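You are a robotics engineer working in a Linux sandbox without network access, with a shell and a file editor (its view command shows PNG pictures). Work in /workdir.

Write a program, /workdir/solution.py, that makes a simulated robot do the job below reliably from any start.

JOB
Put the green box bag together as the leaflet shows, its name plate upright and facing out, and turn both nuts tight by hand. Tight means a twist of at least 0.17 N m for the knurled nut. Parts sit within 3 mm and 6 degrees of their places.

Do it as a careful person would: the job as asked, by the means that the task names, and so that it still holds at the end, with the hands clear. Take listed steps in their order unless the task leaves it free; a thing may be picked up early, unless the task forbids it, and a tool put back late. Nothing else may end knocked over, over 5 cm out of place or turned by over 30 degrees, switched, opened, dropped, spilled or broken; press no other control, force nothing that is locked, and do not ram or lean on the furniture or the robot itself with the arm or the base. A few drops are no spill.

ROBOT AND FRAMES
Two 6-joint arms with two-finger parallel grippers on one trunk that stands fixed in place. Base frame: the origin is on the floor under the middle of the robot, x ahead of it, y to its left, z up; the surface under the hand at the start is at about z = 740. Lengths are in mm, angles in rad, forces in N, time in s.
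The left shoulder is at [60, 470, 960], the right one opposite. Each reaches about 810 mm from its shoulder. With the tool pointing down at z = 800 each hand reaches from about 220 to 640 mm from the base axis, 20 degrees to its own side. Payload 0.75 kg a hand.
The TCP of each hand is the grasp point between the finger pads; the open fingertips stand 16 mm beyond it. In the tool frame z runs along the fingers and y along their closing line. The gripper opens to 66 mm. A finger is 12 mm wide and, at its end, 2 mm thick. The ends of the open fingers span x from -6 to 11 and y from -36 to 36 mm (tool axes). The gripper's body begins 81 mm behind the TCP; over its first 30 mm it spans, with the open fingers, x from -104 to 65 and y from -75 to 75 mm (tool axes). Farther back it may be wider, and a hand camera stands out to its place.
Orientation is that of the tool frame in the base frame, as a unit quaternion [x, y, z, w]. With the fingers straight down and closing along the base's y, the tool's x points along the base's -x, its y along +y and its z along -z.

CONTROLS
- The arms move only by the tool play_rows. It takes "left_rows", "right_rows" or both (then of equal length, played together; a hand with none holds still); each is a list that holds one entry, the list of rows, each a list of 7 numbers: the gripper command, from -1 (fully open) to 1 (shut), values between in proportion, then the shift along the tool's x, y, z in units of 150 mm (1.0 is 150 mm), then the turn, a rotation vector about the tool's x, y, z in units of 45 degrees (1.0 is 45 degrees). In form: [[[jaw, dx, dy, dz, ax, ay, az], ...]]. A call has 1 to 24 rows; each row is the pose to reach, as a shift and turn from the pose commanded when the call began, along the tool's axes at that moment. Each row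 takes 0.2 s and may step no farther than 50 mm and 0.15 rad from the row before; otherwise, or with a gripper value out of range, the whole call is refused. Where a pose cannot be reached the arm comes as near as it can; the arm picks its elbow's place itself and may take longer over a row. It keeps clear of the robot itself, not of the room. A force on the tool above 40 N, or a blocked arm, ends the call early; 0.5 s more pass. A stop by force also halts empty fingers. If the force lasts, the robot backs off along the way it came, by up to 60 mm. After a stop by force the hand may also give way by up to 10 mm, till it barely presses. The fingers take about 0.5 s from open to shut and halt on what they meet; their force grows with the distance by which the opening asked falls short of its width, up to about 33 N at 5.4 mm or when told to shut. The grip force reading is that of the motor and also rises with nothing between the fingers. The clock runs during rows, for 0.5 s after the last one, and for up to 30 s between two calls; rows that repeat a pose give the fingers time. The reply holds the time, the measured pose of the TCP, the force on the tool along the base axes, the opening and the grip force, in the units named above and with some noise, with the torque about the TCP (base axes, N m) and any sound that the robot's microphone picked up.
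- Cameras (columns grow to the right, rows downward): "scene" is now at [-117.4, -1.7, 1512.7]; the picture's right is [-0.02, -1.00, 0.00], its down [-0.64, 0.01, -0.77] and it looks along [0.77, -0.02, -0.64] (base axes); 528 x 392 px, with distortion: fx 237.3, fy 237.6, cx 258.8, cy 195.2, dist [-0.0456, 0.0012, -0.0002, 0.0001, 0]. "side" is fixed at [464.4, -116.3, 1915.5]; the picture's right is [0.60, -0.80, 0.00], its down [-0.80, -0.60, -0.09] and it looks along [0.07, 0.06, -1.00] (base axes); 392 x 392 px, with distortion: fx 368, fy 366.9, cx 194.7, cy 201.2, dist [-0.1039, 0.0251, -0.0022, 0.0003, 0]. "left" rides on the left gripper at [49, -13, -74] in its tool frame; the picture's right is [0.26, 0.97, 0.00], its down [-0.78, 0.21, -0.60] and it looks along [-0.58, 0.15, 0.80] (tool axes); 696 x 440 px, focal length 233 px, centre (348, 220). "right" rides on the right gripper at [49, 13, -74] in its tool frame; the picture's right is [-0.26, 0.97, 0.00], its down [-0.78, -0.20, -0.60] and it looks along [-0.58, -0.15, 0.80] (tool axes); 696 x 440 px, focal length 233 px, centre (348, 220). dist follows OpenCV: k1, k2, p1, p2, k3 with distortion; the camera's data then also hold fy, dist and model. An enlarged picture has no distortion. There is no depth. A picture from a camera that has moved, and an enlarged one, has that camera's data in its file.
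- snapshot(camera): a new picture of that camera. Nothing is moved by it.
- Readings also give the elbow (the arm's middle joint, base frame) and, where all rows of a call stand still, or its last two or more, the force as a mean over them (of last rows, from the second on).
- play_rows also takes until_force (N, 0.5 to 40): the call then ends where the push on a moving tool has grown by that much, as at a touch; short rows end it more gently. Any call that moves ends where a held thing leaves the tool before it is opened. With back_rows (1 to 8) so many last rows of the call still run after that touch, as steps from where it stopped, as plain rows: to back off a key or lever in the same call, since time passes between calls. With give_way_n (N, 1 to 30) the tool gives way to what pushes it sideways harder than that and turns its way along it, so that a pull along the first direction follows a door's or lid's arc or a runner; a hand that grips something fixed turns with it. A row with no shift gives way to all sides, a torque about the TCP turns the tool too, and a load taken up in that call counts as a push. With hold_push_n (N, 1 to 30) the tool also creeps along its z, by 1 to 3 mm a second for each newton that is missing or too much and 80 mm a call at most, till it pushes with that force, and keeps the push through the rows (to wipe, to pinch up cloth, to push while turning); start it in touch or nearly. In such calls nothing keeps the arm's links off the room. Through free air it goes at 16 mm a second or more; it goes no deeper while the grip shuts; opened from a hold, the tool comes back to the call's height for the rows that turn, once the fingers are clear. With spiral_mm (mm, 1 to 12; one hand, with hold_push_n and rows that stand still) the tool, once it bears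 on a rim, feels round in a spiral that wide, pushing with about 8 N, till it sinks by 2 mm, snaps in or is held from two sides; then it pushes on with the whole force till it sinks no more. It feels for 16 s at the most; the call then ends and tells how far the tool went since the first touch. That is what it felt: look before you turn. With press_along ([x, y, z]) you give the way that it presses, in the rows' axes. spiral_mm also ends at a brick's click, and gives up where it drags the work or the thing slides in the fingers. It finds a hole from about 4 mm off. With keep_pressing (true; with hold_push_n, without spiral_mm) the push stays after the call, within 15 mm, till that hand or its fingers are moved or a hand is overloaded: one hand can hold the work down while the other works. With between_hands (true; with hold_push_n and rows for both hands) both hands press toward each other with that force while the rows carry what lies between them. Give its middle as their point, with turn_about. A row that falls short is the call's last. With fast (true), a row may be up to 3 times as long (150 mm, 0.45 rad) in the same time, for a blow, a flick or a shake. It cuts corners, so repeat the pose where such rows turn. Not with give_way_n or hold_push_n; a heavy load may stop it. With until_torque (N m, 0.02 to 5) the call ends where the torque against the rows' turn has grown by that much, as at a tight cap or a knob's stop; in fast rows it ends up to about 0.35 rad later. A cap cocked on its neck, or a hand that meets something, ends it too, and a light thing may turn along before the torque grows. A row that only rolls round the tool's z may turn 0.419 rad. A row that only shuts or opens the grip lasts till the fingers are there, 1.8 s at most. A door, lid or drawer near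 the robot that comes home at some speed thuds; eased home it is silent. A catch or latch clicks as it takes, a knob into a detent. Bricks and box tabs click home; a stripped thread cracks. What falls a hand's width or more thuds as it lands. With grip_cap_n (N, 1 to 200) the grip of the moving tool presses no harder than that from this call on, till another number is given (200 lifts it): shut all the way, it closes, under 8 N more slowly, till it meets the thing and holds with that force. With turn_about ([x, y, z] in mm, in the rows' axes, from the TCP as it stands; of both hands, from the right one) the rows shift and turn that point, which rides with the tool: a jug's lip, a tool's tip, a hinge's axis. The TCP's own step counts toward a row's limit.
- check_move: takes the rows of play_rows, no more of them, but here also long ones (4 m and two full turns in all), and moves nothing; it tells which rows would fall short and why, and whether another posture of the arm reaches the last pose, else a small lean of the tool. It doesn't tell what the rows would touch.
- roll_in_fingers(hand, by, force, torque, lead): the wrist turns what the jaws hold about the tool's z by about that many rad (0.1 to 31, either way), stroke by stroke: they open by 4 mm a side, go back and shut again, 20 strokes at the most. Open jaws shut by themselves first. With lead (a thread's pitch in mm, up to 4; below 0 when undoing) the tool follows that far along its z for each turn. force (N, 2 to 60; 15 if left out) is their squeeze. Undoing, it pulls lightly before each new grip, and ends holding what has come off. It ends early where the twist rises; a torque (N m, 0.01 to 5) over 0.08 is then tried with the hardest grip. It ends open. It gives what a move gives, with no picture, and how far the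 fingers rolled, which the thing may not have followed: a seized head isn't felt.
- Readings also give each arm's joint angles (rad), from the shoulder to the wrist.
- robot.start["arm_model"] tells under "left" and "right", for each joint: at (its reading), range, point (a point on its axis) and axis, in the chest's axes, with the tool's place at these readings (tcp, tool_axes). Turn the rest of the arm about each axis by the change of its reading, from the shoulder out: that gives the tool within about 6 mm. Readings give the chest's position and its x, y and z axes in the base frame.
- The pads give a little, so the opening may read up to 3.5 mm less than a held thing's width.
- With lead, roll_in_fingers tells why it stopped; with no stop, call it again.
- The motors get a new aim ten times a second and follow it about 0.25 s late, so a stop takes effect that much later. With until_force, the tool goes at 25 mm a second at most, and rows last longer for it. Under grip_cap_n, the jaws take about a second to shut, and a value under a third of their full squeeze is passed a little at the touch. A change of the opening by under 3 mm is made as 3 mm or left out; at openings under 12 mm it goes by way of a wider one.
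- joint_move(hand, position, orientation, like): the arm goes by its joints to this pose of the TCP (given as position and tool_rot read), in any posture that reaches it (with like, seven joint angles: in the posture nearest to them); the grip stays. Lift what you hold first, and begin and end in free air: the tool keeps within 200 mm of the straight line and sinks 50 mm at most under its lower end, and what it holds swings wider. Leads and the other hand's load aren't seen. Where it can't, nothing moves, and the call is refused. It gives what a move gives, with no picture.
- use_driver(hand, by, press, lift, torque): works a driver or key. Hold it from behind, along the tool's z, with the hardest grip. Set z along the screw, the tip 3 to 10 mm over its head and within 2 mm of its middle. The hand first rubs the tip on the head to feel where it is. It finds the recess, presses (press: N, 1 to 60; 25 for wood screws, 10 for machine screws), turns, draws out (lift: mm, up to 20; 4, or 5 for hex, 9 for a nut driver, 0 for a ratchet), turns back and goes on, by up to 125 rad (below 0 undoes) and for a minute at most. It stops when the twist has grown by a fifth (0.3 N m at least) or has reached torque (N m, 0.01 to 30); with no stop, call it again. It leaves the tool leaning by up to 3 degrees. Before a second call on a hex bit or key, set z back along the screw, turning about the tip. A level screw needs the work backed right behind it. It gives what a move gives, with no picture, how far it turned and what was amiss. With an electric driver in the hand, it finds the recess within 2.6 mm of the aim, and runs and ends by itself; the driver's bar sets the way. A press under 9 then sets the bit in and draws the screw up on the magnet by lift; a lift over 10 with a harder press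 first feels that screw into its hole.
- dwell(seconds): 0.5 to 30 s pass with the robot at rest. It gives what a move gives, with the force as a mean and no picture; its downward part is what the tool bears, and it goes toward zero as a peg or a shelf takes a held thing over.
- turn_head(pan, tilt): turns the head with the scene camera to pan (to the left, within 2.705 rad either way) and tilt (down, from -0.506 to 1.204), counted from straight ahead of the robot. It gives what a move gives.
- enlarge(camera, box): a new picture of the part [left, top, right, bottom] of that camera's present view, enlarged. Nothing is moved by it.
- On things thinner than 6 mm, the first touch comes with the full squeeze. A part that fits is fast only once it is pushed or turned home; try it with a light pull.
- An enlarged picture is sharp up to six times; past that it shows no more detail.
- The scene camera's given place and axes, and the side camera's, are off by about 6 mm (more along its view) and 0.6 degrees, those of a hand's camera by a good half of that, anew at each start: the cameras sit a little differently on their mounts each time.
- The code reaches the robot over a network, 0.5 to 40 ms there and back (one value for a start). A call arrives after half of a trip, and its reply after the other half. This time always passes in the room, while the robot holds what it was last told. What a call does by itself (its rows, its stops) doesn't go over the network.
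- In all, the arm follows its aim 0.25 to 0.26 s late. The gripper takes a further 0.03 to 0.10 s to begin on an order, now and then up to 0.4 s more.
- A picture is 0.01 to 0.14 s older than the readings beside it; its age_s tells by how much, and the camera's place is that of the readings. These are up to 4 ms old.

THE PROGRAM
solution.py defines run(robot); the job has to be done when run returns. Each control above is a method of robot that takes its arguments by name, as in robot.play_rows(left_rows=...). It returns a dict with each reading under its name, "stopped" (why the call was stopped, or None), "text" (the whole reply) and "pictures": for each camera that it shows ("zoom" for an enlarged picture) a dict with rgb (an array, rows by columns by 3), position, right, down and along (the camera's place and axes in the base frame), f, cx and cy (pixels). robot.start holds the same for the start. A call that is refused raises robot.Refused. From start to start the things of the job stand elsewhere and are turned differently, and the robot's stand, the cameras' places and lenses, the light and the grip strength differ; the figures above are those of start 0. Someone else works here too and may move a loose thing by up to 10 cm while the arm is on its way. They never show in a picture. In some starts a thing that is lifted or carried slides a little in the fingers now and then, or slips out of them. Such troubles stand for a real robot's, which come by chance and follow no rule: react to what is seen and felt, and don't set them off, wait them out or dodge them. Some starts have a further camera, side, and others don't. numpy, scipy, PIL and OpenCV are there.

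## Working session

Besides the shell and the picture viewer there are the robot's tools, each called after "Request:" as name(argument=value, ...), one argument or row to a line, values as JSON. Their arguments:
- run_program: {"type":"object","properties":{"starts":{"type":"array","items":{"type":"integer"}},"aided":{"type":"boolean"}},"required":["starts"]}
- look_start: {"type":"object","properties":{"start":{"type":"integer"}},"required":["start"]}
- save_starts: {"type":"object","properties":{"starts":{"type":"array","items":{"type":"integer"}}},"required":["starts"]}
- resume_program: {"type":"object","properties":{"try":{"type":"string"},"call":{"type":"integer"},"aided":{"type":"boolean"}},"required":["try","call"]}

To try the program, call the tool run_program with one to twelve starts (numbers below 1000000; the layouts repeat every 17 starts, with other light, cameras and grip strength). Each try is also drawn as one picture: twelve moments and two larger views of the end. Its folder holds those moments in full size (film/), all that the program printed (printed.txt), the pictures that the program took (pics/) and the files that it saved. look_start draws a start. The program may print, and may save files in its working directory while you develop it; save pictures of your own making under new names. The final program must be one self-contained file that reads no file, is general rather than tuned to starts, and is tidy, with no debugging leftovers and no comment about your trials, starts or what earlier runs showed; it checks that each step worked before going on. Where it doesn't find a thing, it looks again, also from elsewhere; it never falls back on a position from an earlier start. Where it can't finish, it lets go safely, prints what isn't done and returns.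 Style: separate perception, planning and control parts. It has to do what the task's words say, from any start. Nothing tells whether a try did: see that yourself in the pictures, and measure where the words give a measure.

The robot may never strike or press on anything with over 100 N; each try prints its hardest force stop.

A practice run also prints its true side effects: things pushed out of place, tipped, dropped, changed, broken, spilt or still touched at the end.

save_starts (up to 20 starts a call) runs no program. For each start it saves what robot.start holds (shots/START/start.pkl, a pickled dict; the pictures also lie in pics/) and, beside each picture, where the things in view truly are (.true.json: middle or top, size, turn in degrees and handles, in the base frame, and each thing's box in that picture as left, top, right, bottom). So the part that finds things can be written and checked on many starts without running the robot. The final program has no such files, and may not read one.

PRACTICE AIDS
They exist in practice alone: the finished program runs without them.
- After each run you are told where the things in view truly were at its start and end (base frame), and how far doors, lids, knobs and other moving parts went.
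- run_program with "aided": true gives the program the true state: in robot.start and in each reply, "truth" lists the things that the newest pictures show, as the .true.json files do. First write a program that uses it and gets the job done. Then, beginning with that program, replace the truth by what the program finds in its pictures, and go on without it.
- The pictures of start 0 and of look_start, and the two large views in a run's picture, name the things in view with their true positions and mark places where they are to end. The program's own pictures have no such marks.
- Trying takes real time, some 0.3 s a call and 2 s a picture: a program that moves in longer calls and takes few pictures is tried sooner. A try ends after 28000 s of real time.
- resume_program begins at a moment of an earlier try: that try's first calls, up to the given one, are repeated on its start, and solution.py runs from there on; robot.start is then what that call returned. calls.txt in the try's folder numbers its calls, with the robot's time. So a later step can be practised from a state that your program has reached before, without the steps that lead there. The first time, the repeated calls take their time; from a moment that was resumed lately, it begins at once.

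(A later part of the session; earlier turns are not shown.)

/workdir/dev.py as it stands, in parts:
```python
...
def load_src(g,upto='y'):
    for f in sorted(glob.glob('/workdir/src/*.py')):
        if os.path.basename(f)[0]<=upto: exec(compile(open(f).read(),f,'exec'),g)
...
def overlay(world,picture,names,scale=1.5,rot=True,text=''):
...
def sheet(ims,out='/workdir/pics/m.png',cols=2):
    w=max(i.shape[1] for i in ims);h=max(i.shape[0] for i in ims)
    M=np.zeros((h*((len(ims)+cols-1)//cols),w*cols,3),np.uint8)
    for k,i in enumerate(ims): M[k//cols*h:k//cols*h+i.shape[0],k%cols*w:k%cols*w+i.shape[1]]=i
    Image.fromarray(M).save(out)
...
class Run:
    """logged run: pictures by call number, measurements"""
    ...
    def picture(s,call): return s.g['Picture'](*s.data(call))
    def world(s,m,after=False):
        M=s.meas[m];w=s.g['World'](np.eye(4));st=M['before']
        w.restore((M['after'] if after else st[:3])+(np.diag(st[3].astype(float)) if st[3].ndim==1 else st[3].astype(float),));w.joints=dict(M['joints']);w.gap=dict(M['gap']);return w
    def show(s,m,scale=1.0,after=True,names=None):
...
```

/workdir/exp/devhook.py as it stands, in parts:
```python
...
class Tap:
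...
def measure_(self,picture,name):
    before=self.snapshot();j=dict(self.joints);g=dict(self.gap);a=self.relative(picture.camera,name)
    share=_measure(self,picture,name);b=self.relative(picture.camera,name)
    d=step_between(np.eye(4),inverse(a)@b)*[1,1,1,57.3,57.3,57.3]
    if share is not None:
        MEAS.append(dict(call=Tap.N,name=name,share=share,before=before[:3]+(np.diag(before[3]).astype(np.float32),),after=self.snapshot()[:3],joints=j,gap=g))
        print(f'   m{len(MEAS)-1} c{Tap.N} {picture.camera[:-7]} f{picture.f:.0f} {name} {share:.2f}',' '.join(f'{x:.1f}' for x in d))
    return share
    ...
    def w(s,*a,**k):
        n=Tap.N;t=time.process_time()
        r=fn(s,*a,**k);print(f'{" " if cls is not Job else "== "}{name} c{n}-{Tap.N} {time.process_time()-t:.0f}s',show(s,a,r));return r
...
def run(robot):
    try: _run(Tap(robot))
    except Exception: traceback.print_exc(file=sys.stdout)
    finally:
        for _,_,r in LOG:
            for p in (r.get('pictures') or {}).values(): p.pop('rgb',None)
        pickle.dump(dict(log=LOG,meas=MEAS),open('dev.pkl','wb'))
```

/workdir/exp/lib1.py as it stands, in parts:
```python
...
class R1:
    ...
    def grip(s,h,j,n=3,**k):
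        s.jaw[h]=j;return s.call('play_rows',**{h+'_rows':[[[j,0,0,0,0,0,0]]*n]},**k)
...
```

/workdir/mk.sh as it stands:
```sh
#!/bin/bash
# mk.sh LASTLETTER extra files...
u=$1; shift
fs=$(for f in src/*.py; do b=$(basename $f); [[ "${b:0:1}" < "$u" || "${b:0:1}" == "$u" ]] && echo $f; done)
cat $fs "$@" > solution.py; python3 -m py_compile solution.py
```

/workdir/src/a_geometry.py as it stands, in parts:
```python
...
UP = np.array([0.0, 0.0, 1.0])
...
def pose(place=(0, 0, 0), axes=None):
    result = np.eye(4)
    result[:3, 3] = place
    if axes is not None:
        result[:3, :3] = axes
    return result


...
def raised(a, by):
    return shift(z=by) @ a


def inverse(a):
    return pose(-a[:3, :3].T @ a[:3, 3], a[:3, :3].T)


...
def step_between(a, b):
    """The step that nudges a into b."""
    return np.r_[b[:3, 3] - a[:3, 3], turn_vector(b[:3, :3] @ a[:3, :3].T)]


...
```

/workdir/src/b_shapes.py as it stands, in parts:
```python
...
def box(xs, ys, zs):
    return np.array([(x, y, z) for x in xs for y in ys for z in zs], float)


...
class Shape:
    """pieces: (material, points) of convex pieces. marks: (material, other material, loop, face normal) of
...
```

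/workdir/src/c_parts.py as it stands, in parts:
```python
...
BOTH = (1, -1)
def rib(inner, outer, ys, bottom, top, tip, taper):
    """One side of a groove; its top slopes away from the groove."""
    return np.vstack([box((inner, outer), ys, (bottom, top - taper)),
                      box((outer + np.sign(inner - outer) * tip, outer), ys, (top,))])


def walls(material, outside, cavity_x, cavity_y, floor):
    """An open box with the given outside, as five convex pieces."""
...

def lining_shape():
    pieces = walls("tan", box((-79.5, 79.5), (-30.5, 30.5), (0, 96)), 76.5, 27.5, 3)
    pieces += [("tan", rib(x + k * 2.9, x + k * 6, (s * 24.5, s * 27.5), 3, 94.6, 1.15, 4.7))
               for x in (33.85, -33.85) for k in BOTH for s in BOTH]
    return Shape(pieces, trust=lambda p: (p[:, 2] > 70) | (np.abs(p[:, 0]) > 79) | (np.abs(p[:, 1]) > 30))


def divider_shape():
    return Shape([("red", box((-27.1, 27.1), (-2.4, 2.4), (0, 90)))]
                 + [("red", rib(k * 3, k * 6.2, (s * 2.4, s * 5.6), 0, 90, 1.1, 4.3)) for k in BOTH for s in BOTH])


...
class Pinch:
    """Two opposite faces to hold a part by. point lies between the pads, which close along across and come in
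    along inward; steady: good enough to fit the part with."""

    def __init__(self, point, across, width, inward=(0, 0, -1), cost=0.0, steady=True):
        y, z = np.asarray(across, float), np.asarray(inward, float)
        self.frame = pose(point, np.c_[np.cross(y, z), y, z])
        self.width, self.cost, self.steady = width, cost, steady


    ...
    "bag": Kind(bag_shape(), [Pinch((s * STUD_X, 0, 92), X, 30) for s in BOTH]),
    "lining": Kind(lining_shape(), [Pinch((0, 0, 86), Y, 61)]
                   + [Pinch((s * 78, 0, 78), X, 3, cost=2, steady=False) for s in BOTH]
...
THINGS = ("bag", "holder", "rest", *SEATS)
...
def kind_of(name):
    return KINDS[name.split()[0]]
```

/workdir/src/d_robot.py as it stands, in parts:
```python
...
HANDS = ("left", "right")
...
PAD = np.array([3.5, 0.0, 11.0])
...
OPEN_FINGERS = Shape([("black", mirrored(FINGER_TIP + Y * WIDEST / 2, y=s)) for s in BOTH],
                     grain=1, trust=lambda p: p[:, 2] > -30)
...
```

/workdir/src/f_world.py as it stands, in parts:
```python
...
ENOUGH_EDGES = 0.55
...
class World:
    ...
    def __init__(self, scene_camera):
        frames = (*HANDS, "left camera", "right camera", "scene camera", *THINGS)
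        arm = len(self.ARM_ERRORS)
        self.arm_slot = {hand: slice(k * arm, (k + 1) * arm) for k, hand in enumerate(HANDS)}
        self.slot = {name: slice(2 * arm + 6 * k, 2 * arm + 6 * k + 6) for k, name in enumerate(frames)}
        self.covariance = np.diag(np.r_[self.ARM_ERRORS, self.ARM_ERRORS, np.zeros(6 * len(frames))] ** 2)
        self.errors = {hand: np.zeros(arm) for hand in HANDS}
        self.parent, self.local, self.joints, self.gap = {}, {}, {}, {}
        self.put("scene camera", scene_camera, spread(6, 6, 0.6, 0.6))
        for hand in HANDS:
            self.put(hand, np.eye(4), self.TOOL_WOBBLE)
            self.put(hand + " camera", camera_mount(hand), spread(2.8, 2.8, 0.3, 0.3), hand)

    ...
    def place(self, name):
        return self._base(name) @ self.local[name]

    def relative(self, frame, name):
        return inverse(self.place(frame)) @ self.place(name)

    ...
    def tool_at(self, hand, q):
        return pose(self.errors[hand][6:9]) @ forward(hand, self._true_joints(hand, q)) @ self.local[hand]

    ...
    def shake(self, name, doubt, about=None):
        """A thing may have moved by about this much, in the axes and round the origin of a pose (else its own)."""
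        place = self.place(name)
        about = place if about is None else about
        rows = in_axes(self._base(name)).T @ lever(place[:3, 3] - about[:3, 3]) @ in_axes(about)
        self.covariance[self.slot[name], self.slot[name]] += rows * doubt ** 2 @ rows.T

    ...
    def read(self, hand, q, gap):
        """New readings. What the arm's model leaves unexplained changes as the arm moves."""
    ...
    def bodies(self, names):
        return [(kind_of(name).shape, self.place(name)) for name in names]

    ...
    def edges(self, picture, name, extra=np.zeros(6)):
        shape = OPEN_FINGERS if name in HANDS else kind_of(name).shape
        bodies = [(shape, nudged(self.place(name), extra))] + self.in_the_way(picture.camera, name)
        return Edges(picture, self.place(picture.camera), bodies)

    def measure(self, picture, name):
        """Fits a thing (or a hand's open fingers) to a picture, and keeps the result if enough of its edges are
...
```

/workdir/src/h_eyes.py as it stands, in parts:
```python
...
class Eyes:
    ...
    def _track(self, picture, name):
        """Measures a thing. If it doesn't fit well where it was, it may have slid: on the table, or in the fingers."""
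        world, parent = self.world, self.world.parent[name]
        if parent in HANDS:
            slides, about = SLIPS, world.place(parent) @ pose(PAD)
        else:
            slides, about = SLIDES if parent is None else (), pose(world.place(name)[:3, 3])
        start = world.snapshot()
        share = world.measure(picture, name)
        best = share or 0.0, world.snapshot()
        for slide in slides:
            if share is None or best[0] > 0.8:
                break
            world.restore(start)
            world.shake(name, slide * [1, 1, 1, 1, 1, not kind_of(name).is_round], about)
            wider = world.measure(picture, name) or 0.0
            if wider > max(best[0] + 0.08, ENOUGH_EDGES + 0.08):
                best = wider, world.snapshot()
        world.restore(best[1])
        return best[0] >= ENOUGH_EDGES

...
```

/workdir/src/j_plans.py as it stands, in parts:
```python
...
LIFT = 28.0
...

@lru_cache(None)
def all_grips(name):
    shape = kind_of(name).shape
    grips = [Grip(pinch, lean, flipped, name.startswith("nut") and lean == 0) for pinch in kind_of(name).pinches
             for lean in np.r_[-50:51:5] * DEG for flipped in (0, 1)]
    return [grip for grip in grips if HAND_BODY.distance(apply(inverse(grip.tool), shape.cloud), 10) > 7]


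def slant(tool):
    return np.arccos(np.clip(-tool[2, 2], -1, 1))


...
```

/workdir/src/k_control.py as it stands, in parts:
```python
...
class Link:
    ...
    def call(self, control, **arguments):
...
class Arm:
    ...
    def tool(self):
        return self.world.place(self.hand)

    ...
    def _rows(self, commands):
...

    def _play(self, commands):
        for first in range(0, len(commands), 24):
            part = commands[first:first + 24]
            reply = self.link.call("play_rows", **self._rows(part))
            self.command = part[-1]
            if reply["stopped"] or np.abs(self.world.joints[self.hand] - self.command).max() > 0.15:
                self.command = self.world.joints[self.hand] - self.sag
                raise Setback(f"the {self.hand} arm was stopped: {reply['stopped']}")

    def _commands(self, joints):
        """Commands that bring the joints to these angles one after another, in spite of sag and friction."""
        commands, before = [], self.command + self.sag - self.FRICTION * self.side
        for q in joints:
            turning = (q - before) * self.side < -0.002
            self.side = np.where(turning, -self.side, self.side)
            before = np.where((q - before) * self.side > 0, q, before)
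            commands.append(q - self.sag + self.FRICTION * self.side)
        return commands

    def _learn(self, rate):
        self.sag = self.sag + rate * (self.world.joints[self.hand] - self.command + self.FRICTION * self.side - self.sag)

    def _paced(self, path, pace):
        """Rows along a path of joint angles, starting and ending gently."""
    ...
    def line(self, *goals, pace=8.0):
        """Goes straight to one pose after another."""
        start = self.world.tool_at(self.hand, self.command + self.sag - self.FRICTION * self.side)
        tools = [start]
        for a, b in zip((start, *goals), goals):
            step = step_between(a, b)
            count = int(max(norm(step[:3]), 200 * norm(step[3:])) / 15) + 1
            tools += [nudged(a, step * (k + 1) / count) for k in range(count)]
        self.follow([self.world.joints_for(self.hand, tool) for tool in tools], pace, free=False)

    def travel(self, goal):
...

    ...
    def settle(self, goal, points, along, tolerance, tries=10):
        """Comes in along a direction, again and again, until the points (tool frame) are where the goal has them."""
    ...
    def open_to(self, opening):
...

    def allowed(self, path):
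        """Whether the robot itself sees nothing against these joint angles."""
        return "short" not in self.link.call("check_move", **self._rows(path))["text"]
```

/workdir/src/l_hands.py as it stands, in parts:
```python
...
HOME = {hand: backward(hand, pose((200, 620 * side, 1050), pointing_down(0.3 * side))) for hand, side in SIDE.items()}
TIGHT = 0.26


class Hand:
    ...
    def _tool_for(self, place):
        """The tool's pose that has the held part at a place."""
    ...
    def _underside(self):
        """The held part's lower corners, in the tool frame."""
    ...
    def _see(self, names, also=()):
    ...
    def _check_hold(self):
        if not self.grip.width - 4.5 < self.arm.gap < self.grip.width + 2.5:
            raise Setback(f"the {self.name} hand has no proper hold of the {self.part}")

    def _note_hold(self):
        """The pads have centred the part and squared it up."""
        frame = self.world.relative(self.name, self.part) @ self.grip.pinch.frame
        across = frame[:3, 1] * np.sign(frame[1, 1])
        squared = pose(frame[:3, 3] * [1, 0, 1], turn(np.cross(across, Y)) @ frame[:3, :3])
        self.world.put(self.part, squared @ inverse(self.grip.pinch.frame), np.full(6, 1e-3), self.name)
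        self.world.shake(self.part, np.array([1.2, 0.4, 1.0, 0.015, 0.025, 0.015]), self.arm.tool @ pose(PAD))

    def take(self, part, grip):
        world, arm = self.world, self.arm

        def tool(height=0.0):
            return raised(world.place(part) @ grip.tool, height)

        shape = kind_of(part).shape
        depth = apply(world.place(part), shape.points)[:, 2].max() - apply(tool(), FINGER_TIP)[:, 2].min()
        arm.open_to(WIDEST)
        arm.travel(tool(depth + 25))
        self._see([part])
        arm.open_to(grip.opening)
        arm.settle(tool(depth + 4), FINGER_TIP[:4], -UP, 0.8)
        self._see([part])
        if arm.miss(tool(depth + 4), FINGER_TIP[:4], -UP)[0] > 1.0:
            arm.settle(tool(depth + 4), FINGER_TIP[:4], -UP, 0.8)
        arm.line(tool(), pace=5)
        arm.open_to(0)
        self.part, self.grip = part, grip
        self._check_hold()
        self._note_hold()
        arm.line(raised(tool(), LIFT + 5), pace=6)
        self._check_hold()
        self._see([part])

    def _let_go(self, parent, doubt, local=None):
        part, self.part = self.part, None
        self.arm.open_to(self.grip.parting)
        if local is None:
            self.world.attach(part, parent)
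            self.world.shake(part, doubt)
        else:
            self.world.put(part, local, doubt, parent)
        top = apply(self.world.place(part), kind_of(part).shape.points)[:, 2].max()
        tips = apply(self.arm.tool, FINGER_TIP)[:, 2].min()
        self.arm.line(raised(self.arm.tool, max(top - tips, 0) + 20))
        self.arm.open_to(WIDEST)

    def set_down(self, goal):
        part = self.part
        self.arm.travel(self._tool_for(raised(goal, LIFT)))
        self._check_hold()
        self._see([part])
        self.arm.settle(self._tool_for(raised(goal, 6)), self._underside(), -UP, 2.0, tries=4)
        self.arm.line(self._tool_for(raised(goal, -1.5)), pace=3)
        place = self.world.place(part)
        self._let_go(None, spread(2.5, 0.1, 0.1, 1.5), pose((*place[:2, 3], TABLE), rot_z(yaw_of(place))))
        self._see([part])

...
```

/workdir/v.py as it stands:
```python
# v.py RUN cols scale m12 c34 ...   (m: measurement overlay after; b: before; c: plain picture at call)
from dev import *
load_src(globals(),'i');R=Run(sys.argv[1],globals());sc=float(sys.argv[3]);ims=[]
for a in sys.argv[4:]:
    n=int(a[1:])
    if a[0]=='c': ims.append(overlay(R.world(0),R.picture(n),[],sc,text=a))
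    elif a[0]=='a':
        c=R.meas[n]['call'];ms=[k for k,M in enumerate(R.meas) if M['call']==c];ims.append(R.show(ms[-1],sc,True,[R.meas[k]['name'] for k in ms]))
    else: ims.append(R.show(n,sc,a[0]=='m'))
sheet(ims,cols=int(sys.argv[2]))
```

View /workdir/runs/011_start3/film.png

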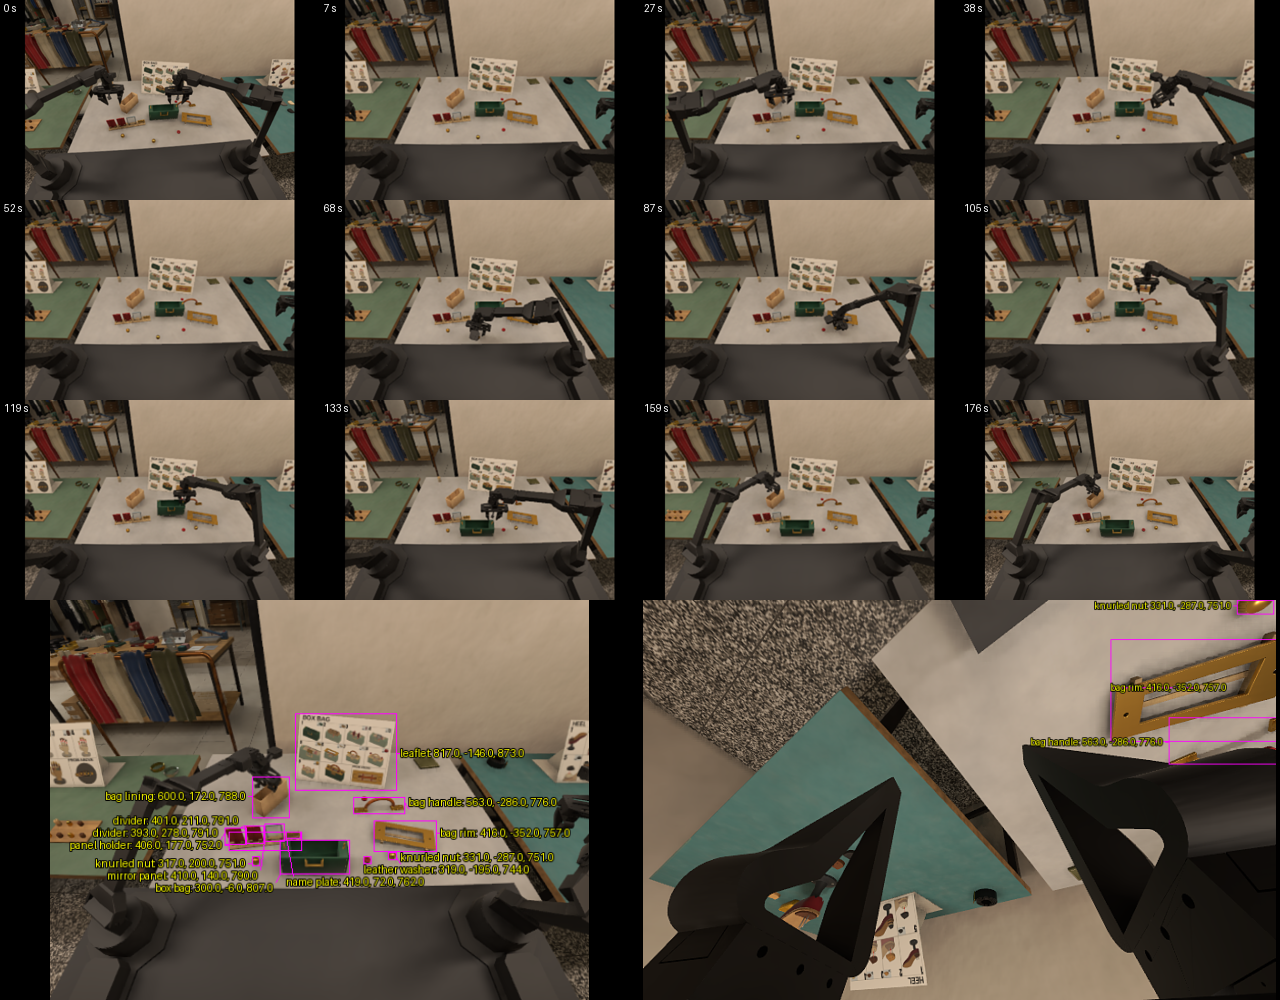

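```bash
cd /workdir && cat > t10.py <<'E'
from dev import *
load_src(globals(),'i');R=Run(sys.argv[1],globals());ims=[]
for m in map(int,sys.argv[2:]):
    M=R.meas[m];w=R.world(m);pic=R.picture(M['call']);n=M['name'];h=w.parent[n]
    a=w.relative(h,n);w.covariance*=0.01
    w.shake(n,np.array([2,1,2,.08,.08,.04]),w.place(h)@pose(PAD))
    sh=w.measure(pic,n);b=w.relative(h,n)
    print(m,sh,step_between(pose(PAD),b@inverse(a)@pose(PAD))*[1,1,1,57.3,57.3,57.3],w.place(n)[:3,3],w.place(n)[2,:3])
    ims.append(overlay(w,pic,[n],.9))
sheet(ims)
E
python3 t10.py 011 81 84
```

```text
81 0.6736507936507935 [-0.96  0.99  1.45 -1.26 -0.57 -0.59] [461.95 -91.62 763.24] [-0.02 -0.01  1.  ]
84 0.682420749279539 [ 0.43  0.49 -0.71  0.66  0.15  0.36] [295.78  -1.95 764.48] [ 0.02 -0.01  1.  ]
```

View /workdir/pics/m.png

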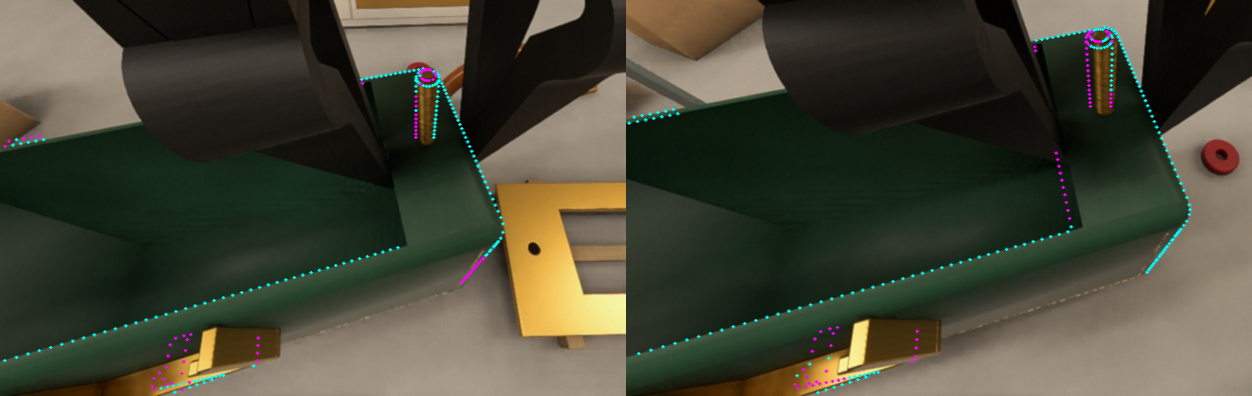

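```bash
cd /workdir && python3 - <<'E'
s=open('src/c_parts.py').read()
s=s.replace('''    along inward; steady: good enough to fit the part with."""

    def __init__(self, point, across, width, inward=(0, 0, -1), cost=0.0, steady=True):''','''    along inward; steady: good enough to fit the part with; soft: the faces give under a squeeze."""

    def __init__(self, point, across, width, inward=(0, 0, -1), cost=0.0, steady=True, soft=False):''')
s=s.replace("self.width, self.cost, self.steady = width, cost, steady","self.width, self.cost, self.steady, self.soft = width, cost, steady, soft")
s=s.replace("Pinch((0, 0, 86), Y, 61)]","Pinch((0, 0, 86), Y, 61, soft=True)]")
open('src/c_parts.py','w').write(s)
s=open('src/k_control.py').read()
s=s.replace('''    def _play(self, commands):''','''    def _play(self, commands, **options):''').replace('''self.link.call("play_rows", **self._rows(part))''','''self.link.call("play_rows", **self._rows(part), **options)''')
s=s.replace('''    def allowed(''','''    def shut(self, force):
        self.opening = 0.0
        self._play([self.command] * 5, grip_cap_n=force)

    def allowed(''')
open('src/k_control.py','w').write(s)
s=open('src/l_hands.py').read()
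s=s.replace("TIGHT = 0.26","TIGHT = 0.26\nGENTLE_GRIP, FULL_GRIP = 9, 200")
s=s.replace("arm.open_to(0)","arm.shut(GENTLE_GRIP if grip.pinch.soft else FULL_GRIP)")
s=s.replace("self.grip.width - 4.5 < self.arm.gap","self.grip.width - 4.5 - 10 * self.grip.pinch.soft < self.arm.gap")
s=s.replace('''        arm.line(raised(tool(), LIFT + 5), pace=6)
        self._check_hold()
        self._see([part])
''','''        arm.line(raised(tool(), self._lift()), pace=6)
        self._check_load()
''')
s=s.replace('''        self.arm.travel(self._tool_for(raised(goal, LIFT)))
        self._check_hold()
        self._see([part])
        self.arm.settle(self._tool_for(raised(goal, 6)), self._underside(), -UP, 2.0, tries=4)
''','''        self.arm.travel(self._tool_for(raised(goal, self._lift())))
        self._check_load()
        self.arm.settle(self._tool_for(raised(goal, self._lift() - 25)), self._underside(), -UP, 2.0, tries=4)
''')
s=s.replace('''    def _note_hold(self):''','''    def _lift(self):
        """How high a part is lifted before it goes anywhere; the bag droops in the fingers."""
        return LIFT + (22 if self.part == "bag" else 4)

    def _check_load(self):
        self._check_hold()
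        if self.part != "bag":
            self._see([self.part])

    def _note_hold(self):''')
open('src/l_hands.py','w').write(s)
E
./mk.sh m exp/devhook.py; cat > log.sh <<'E'
#!/bin/bash
# log.sh RUN [from-pattern] : compact log without measurements
f=$(ls -d runs/$1*|head -1)/printed.txt
grep -v "^   m" $f | grep -v "^ *[~^]*$" | cut -c1-170 | sed -E 's/ +/ /g'
E
chmod +x log.sh
```

```text
(no output)
```

Request:
run_program(
  starts=[3],
)

```text
start 3: the program ran to its end; ended at 186 s after 97 calls; force stops 0; side effects: bag lining is still touched; bag lining does not stay where it was left; picture: runs/012_start3/film.png
truly, at the start (base frame, mm): bag lining middle [599.0, 172.0, 788.0], turned 144.0 degrees; divider middle [393.0, 278.0, 791.0], turned -83.0 degrees; divider middle [401.0, 211.0, 791.0], turned -83.0 degrees; mirror panel middle [410.0, 140.0, 790.0], turned -83.0 degrees; name plate middle [419.0, 72.0, 762.0], turned -83.0 degrees; bag rim middle [416.0, -352.0, 757.0], turned -104.0 degrees; bag handle middle [563.0, -286.0, 776.0], turned -86.0 degrees; leather washer middle [622.0, -232.0, 744.0], turned 41.0 degrees; leather washer middle [319.0, -195.0, 744.0], turned 73.0 degrees; knurled nut middle [263.0, -13.0, 751.0], turned 49.0 degrees; knurled nut middle [317.0, 200.0, 751.0], turned 123.0 degrees; box bag middle [466.0, -100.0, 807.0], turned -90.0 degrees; panel holder middle [406.0, 177.0, 752.0], turned -83.0 degrees; rim rest middle [416.0, -352.0, 747.0], turned -104.0 degrees
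truly, at the end (base frame, mm): bag lining middle [303.0, 2.0, 923.0], turned 93.0 degrees; divider middle [393.0, 278.0, 791.0], turned -83.0 degrees; divider middle [401.0, 211.0, 791.0], turned -83.0 degrees; mirror panel middle [410.0, 140.0, 790.0], turned -83.0 degrees; name plate middle [419.0, 72.0, 762.0], turned -83.0 degrees; bag rim middle [416.0, -352.0, 757.0], turned -104.0 degrees; bag handle middle [563.0, -286.0, 776.0], turned -86.0 degrees; leather washer middle [622.0, -232.0, 744.0], turned 41.0 degrees; leather washer middle [319.0, -195.0, 744.0], turned 73.0 degrees; knurled nut middle [331.0, -286.0, 751.0], turned -11.0 degrees; knurled nut middle [317.0, 200.0, 751.0], turned 123.0 degrees; box bag middle [301.0, -5.0, 807.0], turned -90.0 degrees; panel holder middle [406.0, 177.0, 752.0], turned -83.0 degrees; rim rest middle [416.0, -352.0, 747.0], turned -104.0 degrees
ning 0.70 -8.0 0.8 -13.9 0.2 0.1 0.0
Traceback (most recent call last):
  File "solution.py", line 1408, in call
    reply = getattr(self.robot, control)(**arguments)
  File "solution.py", line 1812, in f
    r=getattr(s._r,name)(**k);Tap.N+=1;LOG.append((name,k,r))
Refused: row 1 steps farther than a row can; nothing moved

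The above exception was the direct cause of the following exception:

Traceback (most recent call last):
  File "solution.py", line 1842, in run
    try: _run(Tap(robot))
         ~~~~^^^^^^^^^^^^
  File "solution.py", line 1802, in run
    Job(robot).run()
    ~~~~~~~~~~~~~~^^
  File "solution.py", line 1798, in run
    self.fit(name)
    ~~~~~~~~^^^^^^
  File "solution.py", line 1834, in w
    r=fn(s,*a,**k);print(f'{" " if cls is not Job else "== "}{name} c{n}-{Tap.N} {time.process_time()-t:.0f}s',show(s,a,r));return r
  File "solution.py", line 1784, in fit
    (hand.screw_on if name.startswith("nut") else hand.insert)(carry.goal)
    ~~~~~~~~~~~~~~~~~~~~~~~~~~~~~~~~~~~~~~~~~~~~~~~~~~~~~~~~~~^^^^^^^^^^^^
  File "solution.py", line 1834, in w
    r=fn(s,*a,**k);print(f'{" " if cls is not Job else "== "}{name} c{n}-{Tap.N} {time.process_time()-t:.0f}s',show(s,a,r));return r
  File "solution.py", line 1679, in insert
    if self._engage(turned):
       ~~~~~~~~~~~~^^^^^^^^
  File "solution.py", line 1656, in _engage
    arm.settle(tools()[0], self._underside(), -UP, 0.7)
    ~~~~~~~~~~^^^^^^^^^^^^^^^^^^^^^^^^^^^^^^^^^^^^^^^^^
  File "solution.py", line 1834, in w
    r=fn(s,*a,**k);print(f'{" " if cls is not Job else "== "}{name} c{n}-{Tap.N} {time.process_time()-t:.0f}s',show(s,a,r));return r
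  File "solution.py", line 1514, in settle
    self._play(self._commands([(q + back) / 2, back, run_up]
    ~~~~~~~~~~^^^^^^^^^^^^^^^^^^^^^^^^^^^^^^^^^^^^^^^^^^^^^^
  File "solution.py", line 1446, in _play
    reply = self.link.call("play_rows", **self._rows(part), **options)
  File "solution.py", line 1410, in call
    raise Setback(f"{control} was refused: {refusal}") from refusal
<run_path>.Setback: play_rows was refused: row 1 steps farther than a row can; nothing moved
```

```bash
cd /workdir && grep -B30 Traceback runs/012_start3/printed.txt | head -31 | tail -22 | cut -c1-150; sed -i 's/except Exception: traceback.print_exc(file=sys.stdout)/except Exception as e: print("EXC",repr(e),[f"{f.name}:{f.lineno}" for f in traceback.extract_tb(e.__traceback__) if f.name!="w"])/' exp/devhook.py
```

```text
 settle c64-66 0s True miss [0.67 0.45] sag [-0. 21.  3. -2.  4.  2.]
   m76 c67 right f397 bag 0.97 -0.2 0.0 0.2 0.0 0.1 0.0
 take c59-70 0s bag right lean 0 gap 27.5 off [ 0.07 -0.   -0.6   0.    0.09 -0.  ]
 settle c71-73 0s True miss [0.6  0.32] sag [-0. 24.  7. -3.  5.  1.]
   m77 c78 right f385 bag 0.94 1.0 -0.1 0.2 0.0 0.2 0.0
 set_down c70-78 0s 
== bring_bag c31-80 5s () t=139 clock 156.0 
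   m78 c84 left f382 lining 0.91 3.6 0.4 -1.2 -0.0 -0.1 -0.1
 settle c85-88 0s True miss [0.25 0.45] sag [-1. 22.  6. -4.  1.  0.]
   m79 c89 left f377 lining 0.91 -0.1 0.0 0.7 0.0 0.1 -0.0
   m80 c93 left f312 lining 0.35 0.0 0.0 0.0 0.0 0.0 0.0
   m81 c93 left f312 lining 0.35 0.0 0.0 0.0 0.0 0.0 0.0
   m82 c93 left f312 lining 0.68 -14.6 1.7 -8.2 1.4 5.1 -2.9
 take c80-93 1s lining left lean 15 gap 50.3 off [-13.17  -1.69  11.59   2.13  -5.27   2.4 ]
   m83 c95 scene f1403 bag 0.97 -0.2 -0.7 0.9 -0.1 0.1 0.1
   m84 c95 scene f1403 lining 0.26 0.0 0.0 0.0 0.0 0.0 0.0
   m85 c95 scene f1403 lining 0.36 0.0 0.0 0.0 0.0 0.0 0.0
   m86 c95 scene f1403 lining 0.81 13.0 -6.2 11.6 -2.2 -4.9 3.0
   m87 c96 left f340 lining 0.30 0.0 0.0 0.0 0.0 0.0 0.0
   m88 c96 left f340 lining 0.45 0.0 0.0 0.0 0.0 0.0 0.0
   m89 c96 left f340 lining 0.70 -8.0 0.8 -13.9 0.2 0.1 0.0
Traceback (most recent call last):
```

```bash
cd /workdir && python3 v.py 012 2 0.9 m80 m82 m86 b87
```

```text
(no output)
```

View /workdir/pics/m.png

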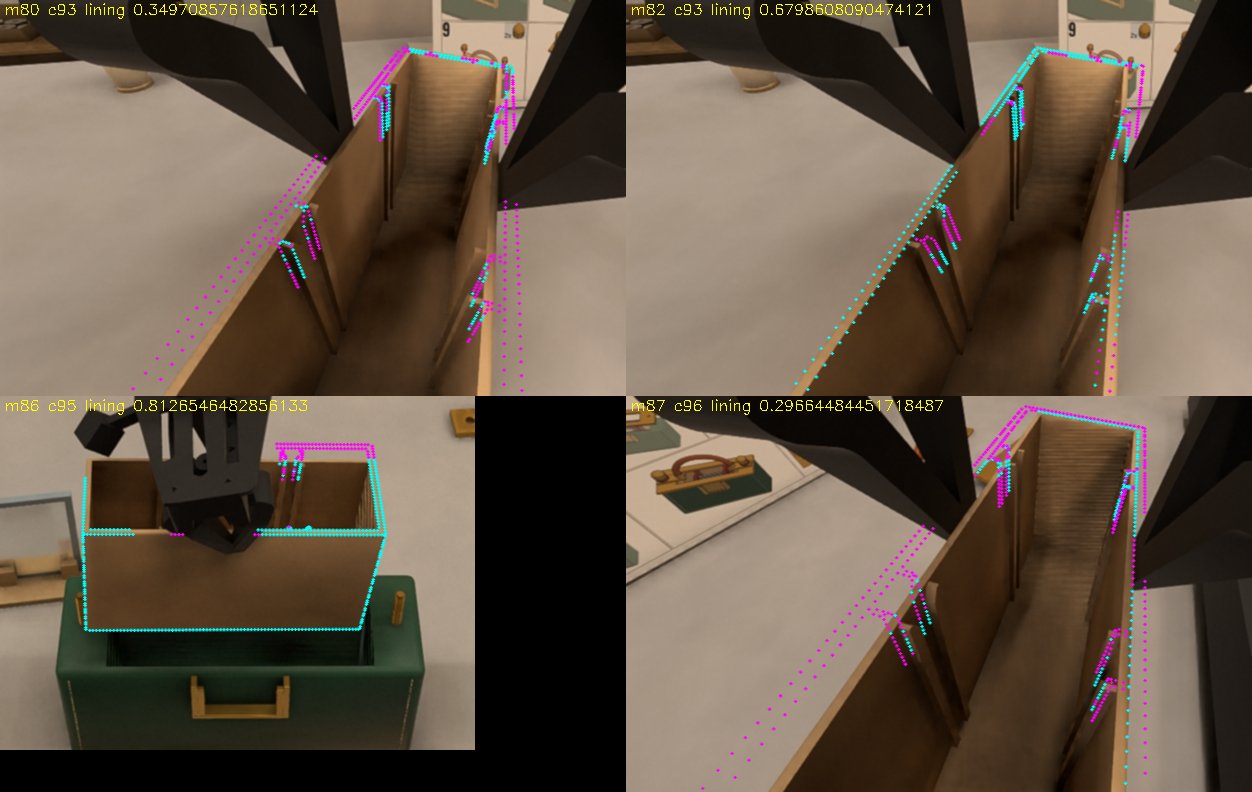

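```bash
cd /workdir && python3 - <<'E'
s=open('src/c_parts.py').read()
a=s.index('def lining_shape');b=s.index('def divider_shape')
s=s[:a]+'''@lru_cache(None)
def lining_shape(width=61):
    """A grip across the lining squashes it to a smaller width."""
    pieces = walls("tan", box((-79.5, 79.5), (-30.5, 30.5), (0, 96)), 76.5, 27.5, 3)
    pieces += [("tan", rib(x + k * 2.9, x + k * 6, (s * 24.5, s * 27.5), 3, 94.6, 1.15, 4.7))
               for x in (33.85, -33.85) for k in BOTH for s in BOTH]
    return Shape([(material, points * [1, width / 61, 1]) for material, points in pieces],
                 trust=lambda p: (p[:, 2] > 70) | (np.abs(p[:, 0]) > 79) | (np.abs(p[:, 1]) > width / 2 - 0.5))


'''+s[b:]
open('src/c_parts.py','w').write(s)
s=open('src/f_world.py').read()
s=s.replace('''        self.parent, self.local, self.joints, self.gap = {}, {}, {}, {}
''','''        self.parent, self.local, self.joints, self.gap = {}, {}, {}, {}
        self.shapes = {name: kind_of(name).shape for name in THINGS} | {hand: OPEN_FINGERS for hand in HANDS}
''')
s=s.replace("return [(kind_of(name).shape, self.place(name)) for name in names]","return [(self.shapes[name], self.place(name)) for name in names]")
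s=s.replace('''        shape = OPEN_FINGERS if name in HANDS else kind_of(name).shape
        bodies = [(shape, nudged''','''        bodies = [(self.shapes[name], nudged''')
open('src/f_world.py','w').write(s)
E
cat > t10.py <<'E'
from dev import *
load_src(globals(),'i');R=Run(sys.argv[1],globals());ims=[]
m=80
for W in (49,50,51,52,53,54):
    M=R.meas[m];w=R.world(m);pic=R.picture(M['call']);n=M['name'];h=w.parent[n];w.shapes[n]=lining_shape(W)
    a=w.relative(h,n);w.covariance*=0.001
    w.shake(n,np.array([1,.5,1,.015,.025,.015]),w.place(h)@pose(PAD))
    sh=w.measure(pic,n);b=w.relative(h,n)
    print(W,sh,step_between(pose(PAD),b@inverse(a)@pose(PAD))*[1,1,1,57.3,57.3,57.3])
    if W in(51,52):ims.append(overlay(w,pic,[n],.9))
sheet(ims)
E
python3 t10.py 012
```

```text
49 0.7810331534309943 [ 0.43 -0.19 -2.84 -0.44  0.57 -0.11]
50 0.7906707787201233 [ 0.11 -0.02 -1.67 -0.24  0.25 -0.09]
51 0.816717791411043 [-0.18  0.13 -0.42  0.11 -0.16 -0.11]
52 0.7934615384615383 [-0.44  0.3   0.8   0.75 -0.45 -0.19]
53 0.746422893481717 [-0.68  0.49  1.92  1.29 -0.52 -0.29]
54 0.7215639810426541 [-0.74  0.71  3.42  0.35 -0.16 -0.17]
```

```bash
cd /workdir && python3 - <<'E'
s=open('src/k_control.py').read()
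s=s.replace('''            self._play(self._commands([(q + back) / 2, back, run_up]
                                      + [run_up + (q - run_up) * share for share in self.EASE_IN]))''','''            self._play(self._commands(self._paced([self._aim(), back], 20) + [run_up]
                                      + [run_up + (q - run_up) * share for share in self.EASE_IN]))''')
s=s.replace('''    def _commands(self, joints):''','''    def _aim(self):
        """The joint angles that the present command is meant to give."""
        return self.command + self.sag - self.FRICTION * self.side

    def _commands(self, joints):''')
s=s.replace("commands, before = [], self.command + self.sag - self.FRICTION * self.side","commands, before = [], self._aim()")
s=s.replace("self.world.tool_at(self.hand, self.command + self.sag - self.FRICTION * self.side)","self.world.tool_at(self.hand, self._aim())")
s=s.replace("(self.world.joints[self.hand] - self.command + self.FRICTION * self.side - self.sag)","(self.world.joints[self.hand] - self._aim())")
open('src/k_control.py','w').write(s)
s=open('src/h_eyes.py').read()
s=s.replace("max(best[0] + 0.08, ENOUGH_EDGES + 0.08)","max(best[0] + 0.08, 0.72)")
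open('src/h_eyes.py','w').write(s)
s=open('src/l_hands.py').read()
s=s.replace('''        self.world.shake(self.part, np.array([1.2, 0.4, 1.0, 0.015, 0.025, 0.015]), self.arm.tool @ pose(PAD))
''','''        self.world.shake(self.part, np.array([1.2, 0.4, 1.0, 0.015, 0.025, 0.015]), self.arm.tool @ pose(PAD))
        if self.grip.pinch.soft:
            self.world.shapes[self.part] = lining_shape(round(2 * self.arm.gap + 2) / 2)
''')
s=s.replace('''        self.arm.open_to(self.grip.parting)
''','''        self.arm.open_to(self.grip.parting)
        self.world.shapes[part] = kind_of(part).shape
''')
open('src/l_hands.py','w').write(s)
s=open('exp/devhook.py').read()
s=s.replace("joints=j,gap=g))","joints=j,gap=g,lw=float(self.shapes['lining'].high[1]*2)))")
open('exp/devhook.py','w').write(s)
s=open('dev.py').read()
s=s.replace("w.gap=dict(M['gap']);return w","w.gap=dict(M['gap']);w.shapes['lining']=s.g['lining_shape'](round(M.get('lw',61),1));return w")
open('dev.py','w').write(s)
E
./mk.sh m exp/devhook.py
```

```text
(no output)
```

Request:
run_program(
  starts=[3],
)

```text
start 3: the program ran to its end; ended at 252 s after 128 calls; force stops 0; side effects: bag divider is still touched; picture: runs/013_start3/film.png
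truly, at the start (base frame, mm): bag lining middle [599.0, 172.0, 788.0], turned 144.0 degrees; divider middle [393.0, 278.0, 791.0], turned -83.0 degrees; divider middle [401.0, 211.0, 791.0], turned -83.0 degrees; mirror panel middle [410.0, 140.0, 790.0], turned -83.0 degrees; name plate middle [419.0, 72.0, 762.0], turned -83.0 degrees; bag rim middle [416.0, -352.0, 757.0], turned -104.0 degrees; bag handle middle [563.0, -286.0, 776.0], turned -86.0 degrees; leather washer middle [622.0, -232.0, 744.0], turned 41.0 degrees; leather washer middle [319.0, -195.0, 744.0], turned 73.0 degrees; knurled nut middle [263.0, -13.0, 751.0], turned 49.0 degrees; knurled nut middle [317.0, 200.0, 751.0], turned 123.0 degrees; box bag middle [466.0, -100.0, 807.0], turned -90.0 degrees; panel holder middle [406.0, 177.0, 752.0], turned -83.0 degrees; rim rest middle [416.0, -352.0, 747.0], turned -104.0 degrees
truly, at the end (base frame, mm): bag lining middle [306.0, -3.0, 797.0], turned 89.0 degrees; divider middle [392.0, 278.0, 791.0], turned -83.0 degrees; divider middle [401.0, 211.0, 791.0], turned -83.0 degrees; mirror panel middle [411.0, 140.0, 790.0], turned -83.0 degrees; name plate middle [419.0, 72.0, 762.0], turned -83.0 degrees; bag rim middle [416.0, -352.0, 757.0], turned -104.0 degrees; bag handle middle [563.0, -286.0, 776.0], turned -86.0 degrees; leather washer middle [622.0, -232.0, 744.0], turned 41.0 degrees; leather washer middle [319.0, -195.0, 744.0], turned 73.0 degrees; knurled nut middle [333.0, -286.0, 751.0], turned -8.0 degrees; knurled nut middle [317.0, 200.0, 751.0], turned 123.0 degrees; panel holder middle [406.0, 177.0, 752.0], turned -83.0 degrees; box bag middle [302.0, -4.0, 807.0], turned -91.0 degrees

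 set_down c66-75 0s 
== bring_bag c31-77 5s () t=106 clock 151.2 
   m76 c81 left f382 lining 0.03 0.0 0.0 0.0 0.0 0.0 0.0
   m77 c81 left f382 lining 0.09 0.0 0.0 0.0 0.0 0.0 0.0
   m78 c81 left f382 lining 0.75 11.1 -56.8 -0.3 -0.1 0.3 -3.1
 settle c82-85 0s True miss [0.84 0.42] sag [ 1. 21.  8. -4. -2. -0.]
   m79 c86 left f377 lining 0.14 0.0 0.0 0.0 0.0 0.0 0.0
   m80 c86 left f377 lining 0.86 0.4 -15.5 -0.1 0.1 -0.1 -0.1
 settle c86-88 0s True miss [0.74 0.65] sag [ 0. 26.  2. -4.  5.  2.]
   m81 c92 left f330 lining 0.81 -1.1 1.9 -1.7 1.5 0.4 0.1
 take c77-92 1s lining left lean 15 gap 50.3 off [-0.44 -1.9   0.49  1.39 -0.39 -0.48]
   m82 c94 scene f1403 bag 1.00 0.4 -1.1 1.0 -0.1 0.1 0.1
   m83 c94 scene f1403 lining 0.85 0.3 -3.3 -1.7 -1.7 -0.0 -0.1
   m84 c95 left f342 lining 0.21 0.0 0.0 0.0 0.0 0.0 0.0
   m85 c95 left f342 lining 0.85 0.3 2.6 -5.2 1.8 -0.1 0.0
 settle c95-98 0s True miss [0.47 1.02] sag [-2. 23.  2. -1.  5.  0.]
   m86 c99 scene f1401 bag 0.99 -0.0 -0.1 0.4 -0.0 0.0 0.0
   m87 c99 scene f1401 lining 0.85 -0.1 -3.7 1.1 -1.7 -0.0 0.0
   m88 c100 left f356 bag 0.69 0.2 2.3 -0.6 0.3 -0.0 0.0
   m89 c100 left f356 bag 0.00 0.0 0.0 0.0 0.0 0.0 0.0
   m90 c100 left f356 bag 0.00 0.0 0.0 0.0 0.0 0.0 0.0
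   m91 c100 left f356 lining 0.81 0.2 0.0 -0.2 0.0 -0.1 0.0
 settle c100-105 0s True miss [0.37 0.91] sag [-1. 20.  8. -1. -0. -3.]
   m92 c106 scene f1401 bag 1.00 -0.0 -0.1 0.2 0.0 0.0 0.0
   m93 c106 scene f1401 lining 0.83 0.1 -0.5 0.5 -0.1 -0.0 -0.0
   m94 c107 left f354 lining 0.83 0.1 0.0 -0.1 0.0 -0.0 0.0
   m95 c110 scene f1401 bag 1.00 -1.4 -0.6 0.1 0.0 0.0 -0.1
   m96 c110 scene f1401 lining 0.81 -0.0 1.5 -0.3 1.0 -0.0 -0.1
   m97 c111 left f353 lining 0.83 -0.4 0.2 0.2 0.1 0.2 0.0
engage lining [76.  77.5 76.3 77.7] 100 (np.float64(3.362488201796252), np.float64(2.986710357314223))
release lining 13.5 (np.float64(0.4245793121527759), np.float64(0.8875301891307572))
   m98 c116 left f407 lining 0.92 -1.3 1.0 3.0 0.1 0.2 0.1
   m99 c116 left f407 bag 0.92 -0.2 0.6 0.0 0.1 0.1 -0.0
 insert c92-116 3s 
== fit c77-118 4s ('lining',) t=167 clock 232.3 [-0.44  0.18  2.57 -0.02  0.02  0.05]
   m100 c122 left f684 divider 1 0.93 1.0 0.2 -0.2 0.0 -0.0 0.5
 settle c123-125 0s True miss [0.79 0.23] sag [-0. 17.  3. -4.  3.  1.]
   m101 c126 left f632 divider 1 0.94 0.4 0.3 0.1 0.0 -0.0 0.0
EXC Setback('the left hand has no proper hold of the divider 1') ['run:1852', 'run:1812', 'run:1808', 'fit:1793', 'take:1616', '_check_hold:1576']
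```

```bash
cd /workdir && grep lining runs/013_start3/printed.txt | head -8; python3 - <<'E'
import pickle
d=pickle.load(open('/workdir/runs/013_start3/dev.pkl','rb'))
for i,(n,k,r) in enumerate(d['log']):
    if n=='play_rows' and i>=125 or 108<=i<=114 and n=='play_rows': print(i,r['clock'],r['left_position'],r['left_ft_force'],r['left_moment'],r['left_finger_gap'],r['left_grip_force'])
E
python3 v.py 013 2 0.9 m78 m86 m98 m101
```

```text
   m10 c10 scene f1400 lining 0.87 -2.4 -4.4 -2.4 0.2 -0.1 0.7
   m18 c17 left f233 lining 0.90 -3.1 0.7 -3.9 0.1 -0.2 0.2
   m26 c19 left f233 lining 0.87 -1.2 2.2 -1.1 0.0 -0.2 0.0
   m34 c21 left f233 lining 0.95 1.3 -0.0 -0.5 0.1 -0.0 0.2
   m43 c25 right f233 lining 0.88 1.6 0.2 -0.1 0.1 -0.2 0.2
   m49 c27 right f233 lining 0.87 0.5 -0.3 0.0 0.0 0.0 0.1
   m59 c29 right f233 lining 0.90 -0.7 -0.5 0.8 -0.1 0.1 -0.1
   m76 c81 left f382 lining 0.03 0.0 0.0 0.0 0.0 0.0 0.0
108 213.4 [300.7, 5.0, 929.2] [-3.1, 3.6, -1.5] [-0.07, -0.01, 0.0] 50.3 7.5
109 216.3 [307.1, 1.6, 922.1] [-2.1, 4.1, -0.4] [-0.03, -0.04, 0.0] 50.3 7.8
112 219.9 [308.4, 2.5, 859.8] [0.5, -1.5, 0.7] [0.06, 0.03, -0.01] 50.3 7.0
113 221.3 [308.6, 2.6, 859.7] [-0.2, 1.6, 3.3] [0.07, 0.14, -0.06] 66.0 0.2
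114 222.8 [307.9, 3.2, 878.0] [0.3, -0.4, -2.1] [-0.1, -0.02, -0.01] 66.0 0.1
125 248.8 [392.0, 295.4, 853.1] [0.9, -0.2, 1.5] [0.06, 0.04, -0.04] 24.1 0.0
127 250.7 [391.6, 294.1, 836.8] [-0.2, 0.1, 0.9] [0.06, 0.01, -0.01] 24.1 0.1
128 252.4 [391.4, 294.5, 835.7] [0.6, -0.6, 7.4] [0.02, 0.1, -0.03] 8.5 20.7
```

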